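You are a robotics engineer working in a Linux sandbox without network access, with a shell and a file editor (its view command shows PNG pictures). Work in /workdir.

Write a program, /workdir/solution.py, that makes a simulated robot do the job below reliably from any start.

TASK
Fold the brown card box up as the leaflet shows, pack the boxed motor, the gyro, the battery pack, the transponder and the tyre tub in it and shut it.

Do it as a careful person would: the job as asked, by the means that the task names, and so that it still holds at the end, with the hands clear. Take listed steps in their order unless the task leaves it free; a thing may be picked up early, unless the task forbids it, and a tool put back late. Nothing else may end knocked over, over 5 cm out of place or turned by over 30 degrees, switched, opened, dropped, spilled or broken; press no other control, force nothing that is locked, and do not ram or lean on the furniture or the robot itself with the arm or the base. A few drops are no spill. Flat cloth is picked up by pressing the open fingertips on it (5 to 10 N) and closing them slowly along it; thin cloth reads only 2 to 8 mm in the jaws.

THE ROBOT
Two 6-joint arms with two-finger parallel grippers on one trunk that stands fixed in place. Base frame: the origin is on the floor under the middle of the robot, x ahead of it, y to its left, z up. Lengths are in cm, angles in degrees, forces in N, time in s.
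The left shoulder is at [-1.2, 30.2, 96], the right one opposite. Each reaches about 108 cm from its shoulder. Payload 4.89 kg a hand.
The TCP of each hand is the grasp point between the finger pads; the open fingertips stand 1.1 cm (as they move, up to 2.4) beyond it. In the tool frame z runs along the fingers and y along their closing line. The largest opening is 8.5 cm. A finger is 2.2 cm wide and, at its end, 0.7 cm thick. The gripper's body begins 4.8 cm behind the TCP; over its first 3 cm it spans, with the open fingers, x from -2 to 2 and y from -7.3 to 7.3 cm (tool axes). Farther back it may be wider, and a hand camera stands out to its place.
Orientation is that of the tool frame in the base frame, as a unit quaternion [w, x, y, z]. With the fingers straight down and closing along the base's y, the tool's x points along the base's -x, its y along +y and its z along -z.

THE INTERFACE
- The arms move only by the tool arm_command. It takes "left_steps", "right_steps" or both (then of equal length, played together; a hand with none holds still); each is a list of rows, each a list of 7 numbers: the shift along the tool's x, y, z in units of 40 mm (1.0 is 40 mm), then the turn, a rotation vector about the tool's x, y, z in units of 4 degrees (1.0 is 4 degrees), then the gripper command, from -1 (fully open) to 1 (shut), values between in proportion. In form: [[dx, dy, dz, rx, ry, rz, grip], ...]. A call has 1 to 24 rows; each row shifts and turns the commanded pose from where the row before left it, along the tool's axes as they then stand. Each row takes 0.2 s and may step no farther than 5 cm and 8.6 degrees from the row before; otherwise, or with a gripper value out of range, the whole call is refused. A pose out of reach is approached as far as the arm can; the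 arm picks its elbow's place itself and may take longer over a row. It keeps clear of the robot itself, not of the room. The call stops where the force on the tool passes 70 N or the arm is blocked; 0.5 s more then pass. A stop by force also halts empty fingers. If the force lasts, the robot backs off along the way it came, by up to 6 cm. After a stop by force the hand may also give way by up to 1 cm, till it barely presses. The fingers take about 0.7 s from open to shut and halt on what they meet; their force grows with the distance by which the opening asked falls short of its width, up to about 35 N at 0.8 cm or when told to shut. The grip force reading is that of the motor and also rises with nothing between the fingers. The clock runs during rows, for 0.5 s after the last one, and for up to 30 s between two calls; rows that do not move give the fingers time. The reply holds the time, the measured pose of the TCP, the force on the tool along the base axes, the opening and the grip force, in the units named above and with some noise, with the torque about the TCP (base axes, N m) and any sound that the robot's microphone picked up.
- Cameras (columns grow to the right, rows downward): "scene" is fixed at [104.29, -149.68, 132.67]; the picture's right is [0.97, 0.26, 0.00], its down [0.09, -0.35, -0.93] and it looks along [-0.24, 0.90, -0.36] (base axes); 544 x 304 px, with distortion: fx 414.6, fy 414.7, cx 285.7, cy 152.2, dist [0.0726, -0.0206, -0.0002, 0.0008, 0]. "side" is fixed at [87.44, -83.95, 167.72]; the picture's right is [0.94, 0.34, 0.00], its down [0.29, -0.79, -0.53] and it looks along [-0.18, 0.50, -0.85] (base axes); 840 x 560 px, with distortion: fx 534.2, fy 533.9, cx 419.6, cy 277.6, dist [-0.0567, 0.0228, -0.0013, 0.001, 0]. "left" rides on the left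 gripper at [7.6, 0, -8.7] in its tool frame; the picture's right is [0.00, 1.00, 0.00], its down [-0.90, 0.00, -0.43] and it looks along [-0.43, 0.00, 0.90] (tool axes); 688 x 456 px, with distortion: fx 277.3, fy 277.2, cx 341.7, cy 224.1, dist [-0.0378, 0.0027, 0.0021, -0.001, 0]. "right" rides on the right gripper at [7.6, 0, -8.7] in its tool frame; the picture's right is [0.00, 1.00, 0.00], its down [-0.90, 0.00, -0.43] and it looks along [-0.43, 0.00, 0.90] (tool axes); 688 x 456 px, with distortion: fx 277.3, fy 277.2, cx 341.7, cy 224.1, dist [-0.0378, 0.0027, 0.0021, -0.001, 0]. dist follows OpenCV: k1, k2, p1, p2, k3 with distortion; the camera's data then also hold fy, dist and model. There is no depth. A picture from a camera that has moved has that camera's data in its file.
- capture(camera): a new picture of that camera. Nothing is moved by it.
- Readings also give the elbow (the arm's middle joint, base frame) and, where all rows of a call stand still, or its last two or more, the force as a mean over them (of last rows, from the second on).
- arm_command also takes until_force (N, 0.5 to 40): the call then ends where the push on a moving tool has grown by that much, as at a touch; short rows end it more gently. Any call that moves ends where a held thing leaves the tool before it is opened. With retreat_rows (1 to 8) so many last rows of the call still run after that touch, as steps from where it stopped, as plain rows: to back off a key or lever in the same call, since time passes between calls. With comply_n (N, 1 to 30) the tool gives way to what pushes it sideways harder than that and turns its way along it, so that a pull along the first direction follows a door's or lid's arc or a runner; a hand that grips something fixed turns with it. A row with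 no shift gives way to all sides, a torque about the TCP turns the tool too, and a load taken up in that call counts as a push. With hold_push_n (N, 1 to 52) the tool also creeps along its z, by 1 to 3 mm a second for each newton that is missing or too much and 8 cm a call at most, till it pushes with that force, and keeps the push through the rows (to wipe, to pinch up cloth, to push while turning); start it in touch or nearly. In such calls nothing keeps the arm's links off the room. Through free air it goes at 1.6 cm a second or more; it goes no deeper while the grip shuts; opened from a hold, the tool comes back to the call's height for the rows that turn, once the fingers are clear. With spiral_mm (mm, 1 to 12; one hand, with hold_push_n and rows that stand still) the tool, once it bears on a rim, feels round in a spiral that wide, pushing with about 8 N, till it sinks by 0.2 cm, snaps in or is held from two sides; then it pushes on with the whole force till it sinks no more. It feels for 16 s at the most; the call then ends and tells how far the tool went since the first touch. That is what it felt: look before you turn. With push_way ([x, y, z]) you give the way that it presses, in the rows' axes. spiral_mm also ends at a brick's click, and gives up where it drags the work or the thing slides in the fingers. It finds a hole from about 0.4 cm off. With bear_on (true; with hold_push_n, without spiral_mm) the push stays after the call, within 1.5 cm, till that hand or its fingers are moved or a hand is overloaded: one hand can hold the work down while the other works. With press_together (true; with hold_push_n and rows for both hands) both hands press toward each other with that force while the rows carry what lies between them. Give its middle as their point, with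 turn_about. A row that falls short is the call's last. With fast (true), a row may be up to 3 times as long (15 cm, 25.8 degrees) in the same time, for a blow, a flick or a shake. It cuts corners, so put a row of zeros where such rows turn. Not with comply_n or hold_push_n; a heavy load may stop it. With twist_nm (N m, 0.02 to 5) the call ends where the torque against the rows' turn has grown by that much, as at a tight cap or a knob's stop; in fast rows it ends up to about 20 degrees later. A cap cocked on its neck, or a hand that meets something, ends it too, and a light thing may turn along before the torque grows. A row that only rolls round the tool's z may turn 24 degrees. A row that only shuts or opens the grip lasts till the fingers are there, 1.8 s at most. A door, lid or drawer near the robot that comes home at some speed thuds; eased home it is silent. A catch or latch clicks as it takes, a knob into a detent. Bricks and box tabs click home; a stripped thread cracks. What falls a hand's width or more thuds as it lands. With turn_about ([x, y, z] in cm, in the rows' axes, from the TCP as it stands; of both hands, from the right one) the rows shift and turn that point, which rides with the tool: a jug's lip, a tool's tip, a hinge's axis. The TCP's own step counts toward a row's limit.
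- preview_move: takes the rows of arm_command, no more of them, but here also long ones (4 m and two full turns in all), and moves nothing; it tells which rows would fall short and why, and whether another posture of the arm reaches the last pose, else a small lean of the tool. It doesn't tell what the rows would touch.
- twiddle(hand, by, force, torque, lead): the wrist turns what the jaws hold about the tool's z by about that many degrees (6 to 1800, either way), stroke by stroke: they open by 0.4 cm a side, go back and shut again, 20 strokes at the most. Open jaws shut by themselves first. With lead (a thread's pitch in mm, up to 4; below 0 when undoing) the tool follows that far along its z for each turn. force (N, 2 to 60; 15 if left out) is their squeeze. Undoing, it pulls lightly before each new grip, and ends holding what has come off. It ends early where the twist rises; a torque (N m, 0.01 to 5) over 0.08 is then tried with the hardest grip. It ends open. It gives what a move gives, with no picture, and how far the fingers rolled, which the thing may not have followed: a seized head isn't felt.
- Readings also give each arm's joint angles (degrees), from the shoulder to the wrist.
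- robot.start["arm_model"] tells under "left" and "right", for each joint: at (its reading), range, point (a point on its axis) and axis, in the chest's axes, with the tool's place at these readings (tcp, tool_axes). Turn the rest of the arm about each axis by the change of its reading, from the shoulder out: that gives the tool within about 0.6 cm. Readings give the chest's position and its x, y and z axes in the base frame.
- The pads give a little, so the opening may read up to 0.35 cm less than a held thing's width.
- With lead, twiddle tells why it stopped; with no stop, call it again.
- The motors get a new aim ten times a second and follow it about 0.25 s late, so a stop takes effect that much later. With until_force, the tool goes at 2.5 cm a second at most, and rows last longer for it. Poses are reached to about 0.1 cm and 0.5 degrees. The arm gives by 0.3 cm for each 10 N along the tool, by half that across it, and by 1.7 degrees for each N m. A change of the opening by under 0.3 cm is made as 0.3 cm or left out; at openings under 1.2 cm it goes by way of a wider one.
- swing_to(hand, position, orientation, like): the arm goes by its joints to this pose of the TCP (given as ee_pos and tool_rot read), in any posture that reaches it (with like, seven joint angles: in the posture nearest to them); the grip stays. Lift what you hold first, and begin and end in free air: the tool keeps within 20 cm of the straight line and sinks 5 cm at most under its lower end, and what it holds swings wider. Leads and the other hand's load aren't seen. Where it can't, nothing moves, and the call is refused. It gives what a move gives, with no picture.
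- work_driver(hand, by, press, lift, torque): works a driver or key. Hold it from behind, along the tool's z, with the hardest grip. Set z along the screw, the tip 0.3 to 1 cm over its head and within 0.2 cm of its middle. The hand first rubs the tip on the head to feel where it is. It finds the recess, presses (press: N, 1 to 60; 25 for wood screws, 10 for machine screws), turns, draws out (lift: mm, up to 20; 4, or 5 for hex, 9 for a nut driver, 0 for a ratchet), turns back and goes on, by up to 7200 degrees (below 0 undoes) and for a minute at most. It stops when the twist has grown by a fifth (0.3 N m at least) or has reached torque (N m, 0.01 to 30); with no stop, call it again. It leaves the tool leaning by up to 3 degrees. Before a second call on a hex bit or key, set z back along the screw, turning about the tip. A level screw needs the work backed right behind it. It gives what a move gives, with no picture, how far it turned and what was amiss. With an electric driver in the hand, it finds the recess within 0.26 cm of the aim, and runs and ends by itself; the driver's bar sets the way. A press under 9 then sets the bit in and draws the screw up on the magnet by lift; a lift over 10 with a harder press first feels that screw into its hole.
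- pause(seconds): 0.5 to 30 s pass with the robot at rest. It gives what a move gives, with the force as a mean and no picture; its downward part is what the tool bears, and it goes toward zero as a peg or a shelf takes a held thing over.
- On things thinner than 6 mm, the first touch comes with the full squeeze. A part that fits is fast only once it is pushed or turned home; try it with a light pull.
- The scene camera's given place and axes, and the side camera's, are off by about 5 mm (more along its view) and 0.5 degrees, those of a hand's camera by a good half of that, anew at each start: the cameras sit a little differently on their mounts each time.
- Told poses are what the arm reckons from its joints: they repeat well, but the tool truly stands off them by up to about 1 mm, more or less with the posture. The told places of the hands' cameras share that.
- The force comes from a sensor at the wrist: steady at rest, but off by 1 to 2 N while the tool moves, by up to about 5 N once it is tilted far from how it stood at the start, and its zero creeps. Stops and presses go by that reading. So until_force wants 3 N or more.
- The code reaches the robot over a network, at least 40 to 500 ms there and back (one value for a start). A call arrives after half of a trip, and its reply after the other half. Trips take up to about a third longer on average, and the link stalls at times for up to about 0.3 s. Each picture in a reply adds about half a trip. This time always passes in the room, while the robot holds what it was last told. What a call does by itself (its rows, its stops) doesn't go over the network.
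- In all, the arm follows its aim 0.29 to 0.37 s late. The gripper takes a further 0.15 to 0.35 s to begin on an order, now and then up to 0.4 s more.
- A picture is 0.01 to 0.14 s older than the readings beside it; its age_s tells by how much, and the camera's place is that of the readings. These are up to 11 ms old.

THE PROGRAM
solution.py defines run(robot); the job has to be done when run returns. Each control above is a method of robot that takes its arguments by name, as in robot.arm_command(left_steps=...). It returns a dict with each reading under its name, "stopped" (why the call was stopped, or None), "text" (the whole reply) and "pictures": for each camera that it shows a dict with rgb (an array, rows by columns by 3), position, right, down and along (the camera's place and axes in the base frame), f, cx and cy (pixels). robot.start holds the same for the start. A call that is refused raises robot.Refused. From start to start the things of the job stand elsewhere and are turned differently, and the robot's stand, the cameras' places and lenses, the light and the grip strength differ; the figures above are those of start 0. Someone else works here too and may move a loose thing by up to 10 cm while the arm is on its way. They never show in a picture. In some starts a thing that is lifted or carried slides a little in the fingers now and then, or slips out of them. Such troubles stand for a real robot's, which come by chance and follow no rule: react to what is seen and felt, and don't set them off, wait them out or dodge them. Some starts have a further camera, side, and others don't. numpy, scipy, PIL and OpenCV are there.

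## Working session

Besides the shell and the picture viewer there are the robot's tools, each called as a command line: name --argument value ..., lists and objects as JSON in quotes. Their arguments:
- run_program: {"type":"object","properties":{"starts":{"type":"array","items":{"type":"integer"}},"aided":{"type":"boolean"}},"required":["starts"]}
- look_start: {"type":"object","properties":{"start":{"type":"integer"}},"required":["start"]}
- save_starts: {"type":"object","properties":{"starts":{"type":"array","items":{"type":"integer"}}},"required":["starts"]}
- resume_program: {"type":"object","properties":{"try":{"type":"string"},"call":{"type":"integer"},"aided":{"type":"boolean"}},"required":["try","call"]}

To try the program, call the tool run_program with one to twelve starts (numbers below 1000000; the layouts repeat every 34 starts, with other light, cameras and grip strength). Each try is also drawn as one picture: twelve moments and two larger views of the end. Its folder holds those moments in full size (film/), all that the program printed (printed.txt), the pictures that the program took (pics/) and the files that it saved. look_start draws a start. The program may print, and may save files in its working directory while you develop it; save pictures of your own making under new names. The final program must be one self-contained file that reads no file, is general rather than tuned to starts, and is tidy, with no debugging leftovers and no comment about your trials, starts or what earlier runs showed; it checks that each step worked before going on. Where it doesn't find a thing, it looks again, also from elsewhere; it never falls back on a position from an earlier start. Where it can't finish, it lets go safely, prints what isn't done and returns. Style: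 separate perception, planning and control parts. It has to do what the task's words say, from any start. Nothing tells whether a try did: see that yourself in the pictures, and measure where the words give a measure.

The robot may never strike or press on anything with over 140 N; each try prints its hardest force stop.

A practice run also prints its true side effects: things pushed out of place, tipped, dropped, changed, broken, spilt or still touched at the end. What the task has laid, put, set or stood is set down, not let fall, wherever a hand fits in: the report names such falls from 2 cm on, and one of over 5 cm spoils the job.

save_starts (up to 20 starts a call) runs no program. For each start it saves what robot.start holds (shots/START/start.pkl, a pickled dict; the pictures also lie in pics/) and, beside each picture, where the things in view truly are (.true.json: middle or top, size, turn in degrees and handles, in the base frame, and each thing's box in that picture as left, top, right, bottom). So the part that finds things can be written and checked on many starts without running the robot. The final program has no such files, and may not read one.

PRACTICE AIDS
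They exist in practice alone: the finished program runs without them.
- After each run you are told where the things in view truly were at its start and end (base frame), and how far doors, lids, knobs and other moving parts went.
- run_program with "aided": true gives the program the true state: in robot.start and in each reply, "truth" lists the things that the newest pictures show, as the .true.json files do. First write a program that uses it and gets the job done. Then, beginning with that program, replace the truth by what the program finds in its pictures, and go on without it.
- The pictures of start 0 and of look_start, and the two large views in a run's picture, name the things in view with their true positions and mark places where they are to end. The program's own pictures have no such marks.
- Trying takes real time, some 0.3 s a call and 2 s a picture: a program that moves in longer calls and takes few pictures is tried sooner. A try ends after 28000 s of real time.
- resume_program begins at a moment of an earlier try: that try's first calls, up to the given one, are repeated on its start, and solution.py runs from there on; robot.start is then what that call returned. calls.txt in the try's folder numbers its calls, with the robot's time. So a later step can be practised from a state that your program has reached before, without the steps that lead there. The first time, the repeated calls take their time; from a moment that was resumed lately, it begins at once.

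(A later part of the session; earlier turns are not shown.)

```bash
cd /workdir; ls; ls src dev runs | head -80
```

```text
dev
pics
runs
shots
solution.py
src
start0
tmp
dev:
dbg.py
e1.py
e2.py
e3.py
e4.py
e5.py
e6.py
fake.py
feas.py
mk.sh
vis.py
xlib.py

runs:
003_start0
004_start0
005_start0
006_start0
007_start0
008_start0
009_start0
010_start0
011_start0
012_start0
013_start0
014_start0
015_start0
016_start0
017_start0
018_start0
019_start0
020_start0
021_start0
022_start0
023_start0
024_start0
025_start0
026_start0
027_start0
028_start0

src:
a_geometry.py
b_box.py
c_arm.py
e_strokes.py
f_planning.py
g_control.py
```

```bash
cd /workdir; cat src/a_geometry.py src/b_box.py src/e_strokes.py
```

```text
"""Folds the card box as its leaflet shows, packs the five parts in it and shuts it.

Lengths are in cm, angles in degrees and forces in N; poses are 4 x 4 matrices.
"""
import itertools
import re
from dataclasses import dataclass, replace

import cv2
import numpy as np
from scipy.optimize import least_squares
from scipy.spatial.transform import Rotation

X, Y, Z = np.eye(3)
HANDS = ("left", "right")


class Trouble(Exception):
    """A step that cannot be done or did not work."""


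# ======================================================================================
# Geometry
# ======================================================================================

def sin(degrees):
    return np.sin(np.radians(degrees))


def cos(degrees):
    return np.cos(np.radians(degrees))


def bearing(vector):
    return float(np.degrees(np.arctan2(vector[1], vector[0])))


def heading(degrees):
    return np.array([cos(degrees), sin(degrees), 0.0])


def wrapped(degrees, period=360.0):
    return (degrees + period / 2) % period - period / 2


def unit(vector):
    vector = np.asarray(vector, float)
    return vector / np.linalg.norm(vector)


def turn(axis, degrees):
    return Rotation.from_rotvec(unit(axis) * np.radians(degrees)).as_matrix()


def pose(position, rotation=np.eye(3)):
    result = np.eye(4)
    result[:3, :3], result[:3, 3] = rotation, position
    return result


def swing(point, axis, degrees):
    """The motion that turns space about the line through point."""
    rotation = turn(axis, degrees)
    return pose(point - rotation @ point, rotation)


def frame(z, y):
    """The rotation with this z axis whose y axis lies nearest to y."""
    z = unit(z)
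    y = unit(y - z * np.dot(y, z))
    return np.column_stack([np.cross(y, z), y, z])


def carry(motion, points):
    return np.asarray(points, float) @ motion[:3, :3].T + motion[:3, 3]


def shifted(place, by):
    return pose(place[:3, 3] + by, place[:3, :3])


def turn_between(start, end):
    """The rotation vector, in degrees and in the axes of start, that leads to end."""
    return np.degrees(Rotation.from_matrix(start[:3, :3].T @ end[:3, :3]).as_rotvec())


def gap(start, end):
    return np.linalg.norm(end[:3, 3] - start[:3, 3]), np.linalg.norm(turn_between(start, end))


def blend(start, end, share):
    rotation = Rotation.from_rotvec(np.radians(turn_between(start, end)) * share).as_matrix()
    return pose(start[:3, 3] + share * (end[:3, 3] - start[:3, 3]), start[:3, :3] @ rotation)


# ======================================================================================
# Model of the box
# ======================================================================================
# The box's frame lies on the table under the middle of its floor: y points to the lid and
# x to the right side. Panels are given as they lie in the flat blank.

CARD = 0.3
CREASE_HEIGHT = CARD / 2
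SIDE_X, SIDE_EDGE = 9.65, 14.8
EAR_Y, EAR_END = 7.07, 13.0
WALL_Y, WALL_HEIGHT = 7.4, 5.12
TOP_Y, INNER_Y, INNER_END = 12.5, 13.2, 18.2
LID_Y, FLAP_Y, FLAP_END = 12.52, 26.3, 30.6
WING_X, WING_EDGE = 9.2, 13.6


@dataclass
class Panel:
    """The panel hangs on its parent by a crease through hinge and lies beyond it toward outward."""
    parent: str
    hinge: np.ndarray
    outward: np.ndarray
    outline: list

    @property
    def axis(self):
        return np.cross(self.outward, Z)


def box_panels():
    def panel(parent, x, y, outward, outline):
        return Panel(parent, np.array([x, y, CREASE_HEIGHT]), outward, outline)

    def strip(half_width, start, end, end_half_width=None):
        last = end_half_width or half_width
        return [(-half_width, start), (half_width, start), (last, end), (-last, end)]

    panels = {
        "floor": panel(None, 0, 0, X, strip(SIDE_X, -WALL_Y, WALL_Y)),
        "front": panel("floor", 0, -WALL_Y, -Y, strip(SIDE_X, -WALL_Y, -TOP_Y)),
        "top": panel("front", 0, -TOP_Y, -Y, strip(9.4, -TOP_Y, -INNER_Y)),
        "inner": panel("top", 0, -INNER_Y, -Y, strip(9.4, -INNER_Y, -INNER_END)),
        "back": panel("floor", 0, WALL_Y, Y, strip(SIDE_X, WALL_Y, LID_Y)),
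        "lid": panel("back", 0, LID_Y, Y, strip(WING_X, LID_Y, FLAP_Y)),
        "flap": panel("lid", 0, FLAP_Y, Y, strip(8.8, FLAP_Y, FLAP_END, 7.7)),
    }
    for side, sign in SIDES.items():
        panels[side] = panel("floor", sign * SIDE_X, 0, sign * X, [
            (sign * x, y) for x, y in ((SIDE_X, -EAR_Y), (SIDE_EDGE, -EAR_Y), (SIDE_EDGE, EAR_Y), (SIDE_X, EAR_Y))])
        for end, way in ENDS.items():
            panels[f"{side} {end} ear"] = panel(side, sign * SIDE_X, way * EAR_Y, way * Y, [
                (sign * x, way * y) for x, y in ((10.1, EAR_Y), (14.7, EAR_Y), (14.7, 11.2), (13.2, EAR_END),
                                                 (10.1, EAR_END))])
        panels[f"{side} wing"] = panel("lid", sign * WING_X, 20, sign * X, [
            (sign * x, y) for x, y in ((WING_X, 13.0), (11.6, 14.2), (WING_EDGE, 17.5), (WING_EDGE, 24.0),
                                       (WING_X, 25.7))])
    return panels


SIDES = {"left": -1, "right": 1}
ENDS = {"front": -1, "back": 1}
PANELS = box_panels()


def sprung_back(folded):
    """The angle at which a crease rests after it was folded so far."""
    return max(0.0, 0.58 * (folded - 8))


@dataclass
class Box:
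    """Where the box stands and how far each crease is folded."""
    place: np.ndarray
    folds: dict

    def folded(self, folds):
        return Box(self.place, {**self.folds, **folds})

    def motions(self):
        """For each panel, what takes it from the flat blank's axes to the base frame."""
        motions = {None: self.place}
        for name, panel in PANELS.items():
            motions[name] = motions[panel.parent] @ swing(panel.hinge, panel.axis, self.folds.get(name, 0.0))
        return motions

    def blocks(self, without=()):
        motions = self.motions()
        return [block(motions[name], (*np.min(panel.outline, 0), 0), (*np.max(panel.outline, 0), CARD))
                for name, panel in PANELS.items() if name not in without]


# ======================================================================================
# Planning: the strokes that fold the card, in the box's frame
# ======================================================================================

RAMP = 6.0
FREE_HEIGHT = 10.0


class Crease:
    """The upright plane across a crease, with coordinates (out from the crease, up from the table)."""

    def __init__(self, hinge, outward, length, station=0.0):
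        self.outward, self.length = outward, length
        self.origin = hinge * (1, 1, 0) + station * np.abs(np.cross(outward, Z))

    def face(self, angle, radius):
        """The point of the panel's outer face at this radius."""
        return np.array([radius * cos(angle) + CREASE_HEIGHT * sin(angle),
                         CREASE_HEIGHT * (1 - cos(angle)) + radius * sin(angle)])

    def pad(self, point, lean=RAMP, width=OPEN):
        """The end of the outer finger's pad at a point, with the hand leaning outward."""
        return fingertip_at(self.origin + point[0] * self.outward + point[1] * Z,
                            -Z * cos(lean) - self.outward * sin(lean), self.outward, width, finger=1)

    def lift(self, press=0.45, to=52.0):
        """The pad, pressed on the edge that lies on the table, takes it up by friction."""
        path = [self.pad(self.face(angle, self.length - press)) for angle in np.linspace(0, to, 9)]
        return path + [self.pad(self.face(angle, self.length + 0.9)) for angle in (to - 10, to / 2)]

    def behind(self, angle, lean=RAMP, width=OPEN, ahead=0.2, overlap=1.4):
        """The pad lies behind the raised panel: at first on its edge, then with its end on the face."""
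        if angle >= 90 - lean:
            return self.pad(self.face(angle, self.length - overlap), lean, width)
        point = self.face(angle, self.length) - overlap * np.array([sin(lean), cos(lean)]) - (ahead, 0)
        return self.pad((point[0], max(point[1], 0.25 + 0.8 * sin(lean))), lean, width)

    def push_over(self, to):
        """The pad pushes the raised panel over and lets it spring back."""
        def behind(angle):
            return self.behind(angle, width=np.interp(angle, (90, 120), (OPEN, 4.0)))

        over = [behind(angle) for angle in np.linspace(10, to, int(to / 8))]
        back = [behind(angle) for angle in np.linspace(to, 60, 6)[1:]]
        return [self.behind(10, ahead=-0.8), *over, *back, self.pad(self.face(55, self.length + 1.0))]


def ear_stroke(side, end, to=163.0):
    """One finger backs the side while the other sweeps the ear round and pinches it to the side."""
    sign, way = SIDES[side], ENDS[end]
    reach, height = 3.8, 3.2
    apex = np.array([sign * (SIDE_X + 0.25), way * EAR_Y, height])

    def jaws(angle, off=0.0, wider=0.0):
        half = (180 - angle) / 2
        inside = -sign * X * sin(half) - way * Y * cos(half)
        depth = reach * cos(half) - PAD_HALF_WIDTH - CREASE_HEIGHT * sin(half) - off
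        return fingertip_at(apex + depth * inside, -Z, np.cross(Z, inside),
                            min(OPEN, 2 * reach * sin(half) + CARD * cos(half) + wider))

    start = jaws(0, off=2.6)
    sweep = [jaws(angle) for angle in np.linspace(0, to, 17)]
    back = [jaws(angle) for angle in (135, 110)] + [jaws(90, off=0.6, wider=2.5)]
    return [start.shifted((FREE_HEIGHT - height) * Z), start, *sweep, *back, back[-1].shifted((FREE_HEIGHT - height) * Z)]


FRONT_CREASE = Crease(PANELS["front"].hinge, -Y, TOP_Y - WALL_Y + CREASE_HEIGHT)
ROLL_CREASE = Crease(PANELS["top"].hinge, -Y, INNER_END - TOP_Y)


def roll_over_stroke():
    """One finger stands the front wall up, the other turns the inner wall down over the ears; both pinch it home."""
    wall, lean = TOP_Y - WALL_Y, 30.0

    def jaws(roll, wider=0.0):
        upright = np.interp(roll, (80, 130), (88, 90))
        outer = FRONT_CREASE.face(upright, wall - np.interp(roll, (70, 165), (1.3, 3.2)))
        crease = wall * heading(upright)[:2] + (INNER_Y - TOP_Y) * heading(upright + min(roll, 90))[:2]
        span = crease + FRONT_CREASE.face(upright + roll, np.interp(roll, (120, 180), (3.7, 3.2))) - outer
        return FRONT_CREASE.pad(outer, bearing((-span[0], span[1])), min(OPEN, np.linalg.norm(span) + wider))

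    start = FRONT_CREASE.behind(10, lean, ahead=-2.0)
    stand_up = [FRONT_CREASE.behind(angle, lean) for angle in np.linspace(10, 88, 10)]
    return [start.shifted(7 * Z - 2 * Y), start, *stand_up, jaws(75, 1.5), *(jaws(roll) for roll in range(80, 181, 10))]
```

```bash
cd /workdir; cat src/c_arm.py src/f_planning.py src/g_control.py
```

```text
# ======================================================================================
# Model of the arms and the room
# ======================================================================================

OPEN = 8.5
PAD_HALF_WIDTH = 1.1
UPPER_ARM, FOREARM, SHOULDER_SHIFT, WRIST_SHIFT, WRIST_LINK, TOOL_LENGTH = 42.5, 39.2, 13.8, 13.35, 10.0, 24.21
MIRROR = {"left": -1.0, "right": 1.0}
SHOULDER = {"left": np.array([6.0, 42.0, 96.0]), "right": np.array([6.0, -42.0, 96.0])}
JOINT_LOW = np.array([-120.0, -70.0, 16.0, -55.0, 14.0, -171.0])
JOINT_HIGH = np.array([120.0, 100.0, 143.0, 262.0, 164.0, 171.0])
FINGER_BALLS = 4


def other(hand):
    return HANDS[1 - HANDS.index(hand)]


def tip_length(width):
    """How far the fingertips stand beyond the TCP at this opening."""
    return np.sqrt(5.715 ** 2 - (np.asarray(width) / 2 - 0.54) ** 2) - 3.25


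@dataclass
class Waypoint:
    """A pose of the TCP with the opening of the fingers."""
    place: np.ndarray
    width: float

    def moved(self, motion):
        return Waypoint(motion @ self.place, self.width)

    def shifted(self, by):
        return Waypoint(shifted(self.place, by), self.width)

    def rolled(self):
        """The same grip with the two fingers changed over."""
        return Waypoint(self.place @ pose(np.zeros(3), turn(Z, 180)), self.width)


def fingertip_at(point, along, closing, width, finger=0):
    """Puts the end of one pad (finger 1 or -1), or the middle between them (0), at a point."""
    rotation = frame(along, closing)
    return Waypoint(pose(point - rotation @ [0, finger * width / 2, tip_length(width)], rotation), width)


def refined(path, step, angle):
    """The path with waypoints added so that none lies farther than step or angle from the last."""
    result = [path[0]]
    for start, end in zip(path, path[1:]):
        length, turned = gap(start.place, end.place)
        count = max(1, int(np.ceil(max(length / step, turned / angle) - 1e-6)))
        for share in np.arange(1, count + 1) / count:
            result.append(Waypoint(blend(start.place, end.place, share),
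                                   start.width + share * (end.width - start.width)))
    return result


def arm_plane(hand, swivel):
    """The way that the arm points, and the way from it to the robot's middle."""
    angle = MIRROR[hand] * swivel
    zero = np.zeros_like(angle)
    return (np.stack([cos(angle), sin(angle), zero], -1),
            MIRROR[hand] * np.stack([-sin(angle), cos(angle), zero], -1))


def arm_chain(hand, joints):
    """Points and directions along the arm, and the TCP's poses, for rows of six joint angles."""
    out, inward = arm_plane(hand, joints[:, 0])

    def pointing(angle):
        return out * sin(angle)[:, None] + Z * cos(angle)[:, None]

    pitch = joints[:, 1] + joints[:, 2] - joints[:, 3] + 90
    link = pointing(pitch)
    elbow = SHOULDER[hand] + UPPER_ARM * pointing(joints[:, 1])
    wrist = elbow + FOREARM * pointing(joints[:, 1] + joints[:, 2])
    along = pointing(pitch + 90) * sin(joints[:, 4:5]) + inward * cos(joints[:, 4:5])
    roll = MIRROR[hand] * joints[:, 5:6]
    x_axis = -link * cos(roll) - np.cross(along, link) * sin(roll)
    places = np.tile(np.eye(4), (len(joints), 1, 1))
    places[:, :3, :3] = np.stack([x_axis, np.cross(along, x_axis), along], -1)
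    places[:, :3, 3] = wrist + WRIST_SHIFT * inward + WRIST_LINK * link + TOOL_LENGTH * along
    return elbow, wrist, inward, link, places


def joints_for(hand, places, slack=0.0):
    """Joint angles for poses of the TCP; rows of NaN where the arm cannot work in comfort."""
    places = np.asarray(places)
    along = places[:, :3, 2]
    centre = places[:, :3, 3] - TOOL_LENGTH * along - SHOULDER[hand]
    with np.errstate(invalid="ignore"):
        aside = np.arcsin(WRIST_SHIFT / np.hypot(centre[:, 0], centre[:, 1]))
        swivel = np.degrees(MIRROR[hand] * np.arctan2(centre[:, 1], centre[:, 0]) - aside)
        out, inward = arm_plane(hand, swivel)
        pitch = np.degrees(np.arctan2((along * out).sum(1), along[:, 2])) - 90
        link = out * sin(pitch)[:, None] + Z * cos(pitch)[:, None]
        wrist = centre - WRIST_LINK * link
        ahead, above = (wrist * out).sum(1), wrist[:, 2]
        elbow = np.degrees(np.arccos((ahead ** 2 + above ** 2 - UPPER_ARM ** 2 - FOREARM ** 2)
                                     / (2 * UPPER_ARM * FOREARM)))
        lift = np.degrees(np.arctan2(ahead, above)
                          - np.arctan2(FOREARM * sin(elbow), UPPER_ARM + FOREARM * cos(elbow)))
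        x_axis = places[:, :3, 0]
        roll = np.arctan2(-(x_axis * np.cross(along, link)).sum(1), -(x_axis * link).sum(1))
        joints = np.stack([swivel, lift, elbow, (lift + elbow - pitch + 166.5) % 360 - 76.5,
                           np.degrees(np.arccos((along * inward).sum(1))),
                           MIRROR[hand] * np.degrees(roll)], -1)
        fine = ((joints > JOINT_LOW - slack) & (joints < JOINT_HIGH + slack)).all(1) & (ahead > 20 - slack / 4)
    joints[~fine] = np.nan
    return joints


def gripper_balls(widths):
    """Balls in the tool frame that cover the gripper and its camera; the fingers come first."""
    half, tip = widths / 2, tip_length(widths)
    knuckle, crank = (half + 2.3, tip - 4.9), (5.6 + 0.24 * half, -6.4 - 0.56 * half)
    paired = [(half + 0.5, tip - 1.0, 1.15), (half + 0.9, tip - 3.0, 1.4), (*knuckle, 1.8), (*crank, 1.3),
              ((knuckle[0] + crank[0]) / 2, (knuckle[1] + crank[1]) / 2, 1.5), (2.0, -7.2, 2.4)]
    balls = [(0, side * y, z, radius) for y, z, radius in paired for side in (1, -1)]
    balls += [(0, 0, z, 4.1) for z in (-11.5, -15.0, -19.5, -24.2, -27.0)]
    balls += [(-4.4, 0, -10.3, 2.6), (5.2, 0, -11.3, 1.4), (8.3, 0, -10.0, 2.3)]
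    centres = np.stack([np.stack(np.broadcast_arrays(widths, *ball[:3])[1:], -1) for ball in balls], 1)
    return centres, np.array([ball[3] for ball in balls])


def arm_balls(hand, joints, widths):
    """Centres (postures x balls x 3) and radii of balls that cover the whole arm."""
    elbow, wrist, inward, link, places = arm_chain(hand, joints)
    local, radii = gripper_balls(np.broadcast_to(np.asarray(widths, float), len(joints)))
    gripper = np.einsum("nij,nkj->nki", places[:, :3, :3], local) + places[:, None, :3, 3]
    shoulder = np.broadcast_to(SHOULDER[hand], elbow.shape)
    links = [(wrist + WRIST_SHIFT * inward + at * link, 4.2) for at in (-2.5, 2.0, 6.0)]
    links += [(wrist + at * inward, 4.3) for at in (-2.5, 3.0, 8.0)]
    links += [(wrist + share * (elbow - wrist), 4.6) for share in np.arange(0.14, 0.9, 0.14)]
    links += [(elbow + at * inward, 6.4) for at in (0.0, 7.0, 14.0)]
    links += [(elbow + share * (shoulder - elbow) + SHOULDER_SHIFT * inward, 6.2) for share in (0.2, 0.4, 0.6, 0.8, 1.0)]
    links += [(shoulder, 8.0), (shoulder - 10 * Z, 8.0)]
    return (np.concatenate([gripper, np.stack([centre for centre, _ in links], 1)], 1),
            np.concatenate([radii, [radius for _, radius in links]]))


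def block(place, low, high):
    """A cuboid given by two corners in the axes of place: its middle's pose and its half sizes."""
    low, high = np.asarray(low, float), np.asarray(high, float)
    return place @ pose((low + high) / 2), np.abs(high - low) / 2


def block_clearance(balls, blocks):
    """For each posture, the least distance between its balls and the blocks."""
    centres, radii = balls
    least = np.full(len(centres), np.inf)
    for place, half in blocks:
        outside = np.maximum(np.abs((centres - place[:3, 3]) @ place[:3, :3]) - half, 0)
        least = np.minimum(least, (np.sqrt((outside ** 2).sum(-1)) - radii).min(1))
    return least


def ball_clearance(balls, others):
    """For each posture, the least distance between its balls and all postures of the others."""
    centres, radii = balls
    far, far_radii = others[0].reshape(-1, 3), np.tile(others[1], len(others[0]))
    least = []
    for part in np.array_split(centres, 1 + centres.size * len(far) // 6_000_000):
        squares = (part ** 2).sum(-1)[..., None] + (far ** 2).sum(-1) - 2 * part @ far.T
        least.append(((np.sqrt(np.maximum(squares, 0)) - far_radii).min(2) - radii).min(1))
    return np.concatenate(least)


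@dataclass
class Room:
    """The table's frame has x along the table, y toward the wall and its origin on the front edge."""
    table: np.ndarray
    leaflet: np.ndarray

    DEPTH, WALL, NEAR_END, FAR_END = 49.5, 50.5, 20.0, 120.0
    LEAFLET_SIZE, LEAFLET_LEAN = (42.0, 32.0), 25.0

    @property
    def top(self):
        return self.table[2, 3]

    def fixtures(self):
        width, height = self.LEAFLET_SIZE
        sheet = self.leaflet @ pose(np.zeros(3), turn(X, -self.LEAFLET_LEAN))
        return [block(self.table, (-150, self.WALL, -100), (250, self.WALL + 50, 200)),
                block(sheet, (-width / 2, 0, 0), (width / 2, 15, height))]

    def clearance(self, balls):
        """The least distance of each posture from the wall, the leaflet, the table and the chest."""
        centres, radii = balls
        above_table = 3 * ((centres[:, FINGER_BALLS:, 2] - radii[FINGER_BALLS:]).min(1) - self.top)
        chest = [block(np.eye(4), (-11, -57, 60), (20, 57, 79.8))]
        return np.minimum.reduce([above_table, block_clearance(balls, self.fixtures()),
                                  block_clearance((centres[:, :-2], radii[:-2]), chest)])


# ======================================================================================
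# Planning: which hand does what, and how it gets there
# ======================================================================================

ENOUGH_ROOM = 2.5
LEAST_ROOM = 0.6
HOLD_APPROACH = 9.0


@dataclass
class Sweep:
    """A path of one arm with the space that it takes."""
    hand: str
    path: list
    balls: tuple
    room: float


def sweep_of(room, hand, path, step=2.5, angle=12.0):
    """The sweep of a path, or None if the arm cannot follow it."""
    fine = refined(path, step, angle)
    joints = joints_for(hand, [point.place for point in fine])
    if np.isnan(joints).any() or (len(fine) > 1 and np.abs(np.diff(joints, axis=0)).max() > 60):
        return None
    balls = arm_balls(hand, joints, [point.width for point in fine])
    return Sweep(hand, path, balls, room.clearance(balls).min())


def thinned(balls, spacing=2.0):
    """The postures that differ from the last kept one by more than spacing."""
    centres, radii = balls
    kept = [centres[0]]
    for posture in centres[1:]:
        if all(np.abs(posture - earlier).max() > spacing for earlier in kept):
            kept.append(posture)
    return np.array(kept), radii + spacing / 4


def hold_candidates(box, spots):
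    """Shut fingers standing on spots of the card, leaning every way, and what each lean costs."""
    points, costs = [], []
    leans = [(0, way) for way in (0, 45)] + list(itertools.product((18, 32, 45), range(0, 360, 30)))
    for (x, y), (lean, way), roll in itertools.product(spots, leans, (0, 90, 180, 270)):
        along = -Z * cos(lean) - heading(way) * sin(lean)
        closing = turn(along, roll) @ heading(way + 90)
        corner = (0.7 if roll % 180 else PAD_HALF_WIDTH) * sin(lean)
        points.append(fingertip_at(np.array([x, y, CARD + corner]), along, closing, 0.0).moved(box.place))
        costs.append(lean / 90 + (0.3 * lean / 45 if roll % 180 else 0) + 0.04 * np.hypot(*np.subtract((x, y), np.mean(spots, 0))))
    return points, np.array(costs)


def hold_room(room, hand, points, blocks, work):
    """The clearance of each holding pose, on the card and above it, from all that is about."""
    least = np.full(len(points), -np.inf)
    places = np.array([point.place for point in points])
    raised = places.copy()
    raised[:, 2, 3] += HOLD_APPROACH
    low, high = joints_for(hand, places), joints_for(hand, raised)
    fine = np.flatnonzero(np.abs(low - high).max(1) < 40)
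    if len(fine):
        balls = arm_balls(hand, low[fine], 0.0)
        least[fine] = np.minimum.reduce([room.clearance(balls), room.clearance(arm_balls(hand, high[fine], 0.0)),
                                         block_clearance(balls, blocks) + 1.0])
        fine = fine[least[fine] > LEAST_ROOM]
    if len(fine):
        least[fine] = np.minimum(least[fine], ball_clearance(arm_balls(hand, low[fine], 0.0), thinned(work.balls)))
    return least


def plan_held_work(room, box, paths, spots, blocks, hold):
    """Picks one of the paths, the hand for it, and the place where the other hand holds the card down.

    hold is the (hand, waypoint) that holds already, or None; it is kept where it leaves room.
    """
    works = [sweep_of(room, hand, path) for path in paths for hand in HANDS]
    works = sorted((work for work in works if work and work.room > LEAST_ROOM), key=lambda work: -work.room)
    for work in works:
        if hold and hold[0] != work.hand and min(
                work.room, hold_room(room, hold[0], [hold[1]], blocks, work)[0]) > ENOUGH_ROOM - 1:
            return work, hold[1]
    points, costs = hold_candidates(box, spots)
    best = (-np.inf, None, None)
    for work in works:
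        least = hold_room(room, other(work.hand), points, blocks, work)
        scores = np.where(least > LEAST_ROOM, 2 * np.minimum(least, min(work.room, ENOUGH_ROOM)) - costs, -np.inf)
        if scores.max() > best[0]:
            best = (scores.max(), work, points[scores.argmax()])
    if best[1] is None:
        raise Trouble("the two hands have no room for this fold")
    return best[1:]


def plan_travel(room, hand, start, goal, blocks, other_balls):
    """A path through free air from one waypoint to another, or None."""
    ends = joints_for(hand, [start.place, goal.place], slack=8.0)
    if np.isnan(ends).any():
        return None
    widths = (start.width, goal.width)

    def free_room(joints):
        least = np.inf
        for width in set(widths):
            balls = arm_balls(hand, joints, width)
            least = np.minimum.reduce([np.broadcast_to(least, len(joints)), room.clearance(balls),
                                       block_clearance(balls, blocks), ball_clearance(balls, other_balls)])
        return least

    def leg(first, last):
        return np.linspace(first, last, 2 + int((np.abs(last - first) * (1, 1, 1, 0.5, 0.5, 0.3)).max() / 1.5))

    at_ends = free_room(ends) - 0.15

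    def is_free(joints):
        away = np.abs(joints[:, None] - ends).max(2)
        return (free_room(joints) >= np.minimum(ENOUGH_ROOM, (at_ends + 0.04 * away).min(1))).all()

    def routes():
        yield []
        for rise in (6, 12, 20, 30):
            tops = joints_for(hand, [shifted(point.place, rise * Z) for point in (start, goal)])
            yield from ([tops[0]], [tops[1]], list(tops))
        random = np.random.default_rng(0)
        for spread in np.repeat((12, 25, 40), 60):
            detours = ends + (0, -spread / 2, 0, 0, 0, 0) + random.normal(size=(2, 6)) * spread * (1, 0.7, 0.7, 1, 0.7, 1)
            detours = np.clip(detours, JOINT_LOW + 3, JOINT_HIGH - 8)
            yield from ([detours.mean(0)], list(detours))

    for between in routes():
        stops = [ends[0], *between, ends[1]]
        if np.isnan(stops).any() or (between and free_room(np.array(between)).min() < ENOUGH_ROOM):
            continue
        joints = np.concatenate([leg(first, last) for first, last in zip(stops, stops[1:])])
        places = arm_chain(hand, joints)[-1]
        if not np.isnan(joints_for(hand, places, slack=8.0)).any() and is_free(joints):
            path = [start]
            for place in places[:-1]:
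                length, turned = gap(path[-1].place, place)
                if length > 2.4 or turned > 4.5:
                    path.append(Waypoint(place, goal.width))
            return path[1:] + [goal]
    return None


def rest_places(room, hand, work):
    """Poses for a hand that is not needed, clear of the other's work, the best first."""
    joints = np.array([(swivel, lift, elbow, lift + elbow, 90, 0) for swivel in range(-70, 50, 10)
                       for lift, elbow in ((-25, 120), (-15, 105), (0, 90), (-25, 105), (-35, 125))], float)
    balls = arm_balls(hand, joints, OPEN)
    least = np.minimum(np.minimum(room.clearance(balls) * 3, 30), ball_clearance(balls, thinned(work, 4.0)))
    places = arm_chain(hand, joints)[-1]
    return [Waypoint(places[index], OPEN) for index in np.argsort(-least)[:6] if least[index] > ENOUGH_ROOM]


# ======================================================================================
# Control
# ======================================================================================

HOLD_FORCE = 30.0
STIFFNESS = 22.0


class Arms:
    """Moves the arms along waypoints and keeps track of what they were told."""

    def __init__(self, robot):
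        self.robot = robot
        self.readings = dict(robot.start)
        self.aim = {hand: Waypoint(self.place(hand), min(OPEN, self.width(hand))) for hand in HANDS}

    def place(self, hand):
        w, x, y, z = self.readings[f"{hand}_tool_rot"]
        return pose(self.readings[f"{hand}_ee_pos"], Rotation.from_quat([x, y, z, w]).as_matrix())

    def width(self, hand):
        return self.readings[f"{hand}_width"]

    def force(self, hand):
        return np.array(self.readings[f"{hand}_force"], float)

    def balls(self, hand):
        angles = self.readings[f"{hand}_joint angles"]
        return arm_balls(hand, np.array([[*angles[:2], *angles[3:]]], float), self.aim[hand].width)

    def look(self, camera):
        reply = self.robot.capture(camera=camera)
        self.readings.update(reply)
        return reply["pictures"][camera]

    @staticmethod
    def row(start, end):
        shift = start.place[:3, :3].T @ (end.place[:3, 3] - start.place[:3, 3]) / 4
        return [*map(float, shift), *map(float, turn_between(start.place, end.place) / 4),
                float(np.clip(1 - 2 * end.width / OPEN, -1, 1))]

    def follow(self, hand, path, step=4.5, angle=8.0, wait=0, until=None):
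        """Follows the path and waits so many rows; with until, returns whether it ended at a touch."""
        ahead = refined([self.aim[hand], *path], step, angle)[1:] + [path[-1]] * wait
        options = {"until_force": until} if until else {}
        while ahead:
            part, ahead = [self.aim[hand], *ahead[:24]], ahead[24:]
            reply = self.robot.arm_command(
                **{f"{hand}_steps": [self.row(start, end) for start, end in zip(part, part[1:])]}, **options)
            self.readings.update(reply)
            self.aim[hand] = part[-1]
            stopped = reply["stopped"] or ("out of reach" if "out of reach" in reply["text"] else "")
            if not stopped:
                continue
            row = re.search(r"row (\d+)", stopped)
            last = min(int(row.group(1)), len(part) - 1) if row else len(part) - 1
            self.aim[hand] = Waypoint(self.place(hand), part[last].width)
            self.take_up_aim(other(hand))
            if "left the tool" in stopped:
                ahead = refined([self.aim[hand], part[last]], step, angle)[1:] + part[last + 1:] + ahead
            elif until:
                return True
            else:
                raise Trouble(f"the {hand} arm was stopped: {stopped}")
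        return False

    def take_up_aim(self, hand):
        """A stop makes both hands forget their aims; this gives the bystander its aim and its push back."""
        aim, self.aim[hand] = self.aim[hand], Waypoint(self.place(hand), self.aim[hand].width)
        if gap(aim.place, self.place(hand))[0] > 0.25:
            self.follow(hand, [aim], step=0.6, wait=1)

    def settle(self, hand):
        """In free air: takes out what the hand stands off its aim, and returns the force that it reads."""
        aim = self.aim[hand]
        self.aim[hand] = Waypoint(self.place(hand), aim.width)
        self.follow(hand, [aim], wait=2)
        return self.force(hand)

    def grip(self, hand, width, wait=3):
        self.follow(hand, [Waypoint(self.aim[hand].place, width)], wait=wait)

    def press(self, hand, way, force, unloaded, most=1.8):
        """Moves the aim along way till the hand pushes with this force."""
        moved = 0.0
        for _ in range(5):
            missing = force + np.dot(self.force(hand) - unloaded, way)
            if abs(missing) < 0.08 * force + 1:
                return True
            further = min(missing / STIFFNESS, most - moved)
            moved += further
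            self.follow(hand, [self.aim[hand].shifted(further * way)], step=0.3, wait=3)
        return False


class Hands:
    """Brings the hands to their work without touching anything on the way."""

    def __init__(self, arms, room):
        self.arms, self.room = arms, room
        self.hold = None

    def try_travel(self, hand, goal, blocks):
        path = plan_travel(self.room, hand, self.arms.aim[hand], goal, blocks, self.arms.balls(other(hand)))
        if path:
            self.arms.follow(hand, path)
        return path is not None

    def make_way(self, hand, work, blocks):
        """Takes a hand that is not needed out of the space that the other will work in."""
        if self.hold and self.hold[0] == hand:
            self.let_go()
        if not any(self.try_travel(hand, place, blocks) for place in rest_places(self.room, hand, work)):
            raise Trouble(f"the {hand} arm cannot make way")

    def travel(self, hand, goal, blocks):
        if self.hold and self.hold[0] == hand:
            self.let_go()
        if not self.try_travel(hand, goal, blocks):
            self.make_way(other(hand), sweep_of(self.room, hand, [goal]).balls, blocks)
            if not self.try_travel(hand, goal, blocks):
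                raise Trouble(f"no free way for the {hand} arm")

    def let_go(self):
        if self.hold:
            hand, point = self.hold
            self.arms.follow(hand, [point.shifted(0.5 * Z)], step=0.5)
            self.arms.follow(hand, [point.shifted(HOLD_APPROACH * Z)], step=2.5)
            self.hold = None

    def take_hold(self, hand, point):
        self.arms.follow(hand, [point.shifted(0.8 * Z)], step=2.5, wait=2)
        unloaded = self.arms.settle(hand)
        self.hold = (hand, point)
        self.arms.follow(hand, [point.shifted(-0.9 * Z)], step=0.4, wait=3)
        if not self.arms.press(hand, -Z, HOLD_FORCE, unloaded):
            raise Trouble("the holding hand does not bear on the card")

    def prepare(self, box, paths, spots, blocks, about):
        """Holds the card down and brings the other hand to the start of one of the paths."""
        placed = [[point.moved(box.place) for point in path] for path in paths]
        placed += [[point.rolled() for point in path] for path in placed]
        on_spots = self.hold and np.linalg.norm(
            carry(np.linalg.inv(box.place) @ self.hold[1].place, tip_length(0) * Z)[:2] - spots, axis=1).min() < 1.5
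        work, point = plan_held_work(self.room, box, placed, spots, blocks, self.hold if on_spots else None)
        holder = other(work.hand)
        if not (self.hold and point is self.hold[1]):
            self.let_go()
            above = point.shifted(HOLD_APPROACH * Z)
            way_down = sweep_of(self.room, holder, [above, point]).balls
            if ball_clearance(self.arms.balls(work.hand), way_down).min() < 2 * ENOUGH_ROOM:
                self.make_way(work.hand, way_down, about)
            self.travel(holder, above, about)
            self.take_hold(holder, point)
        if not self.try_travel(work.hand, work.path[0], about):
            raise Trouble(f"no free way for the {work.hand} arm")
        index = next(number for number, path in enumerate(placed) if path is work.path)
        return work.hand, index % len(paths), index >= len(paths)
```

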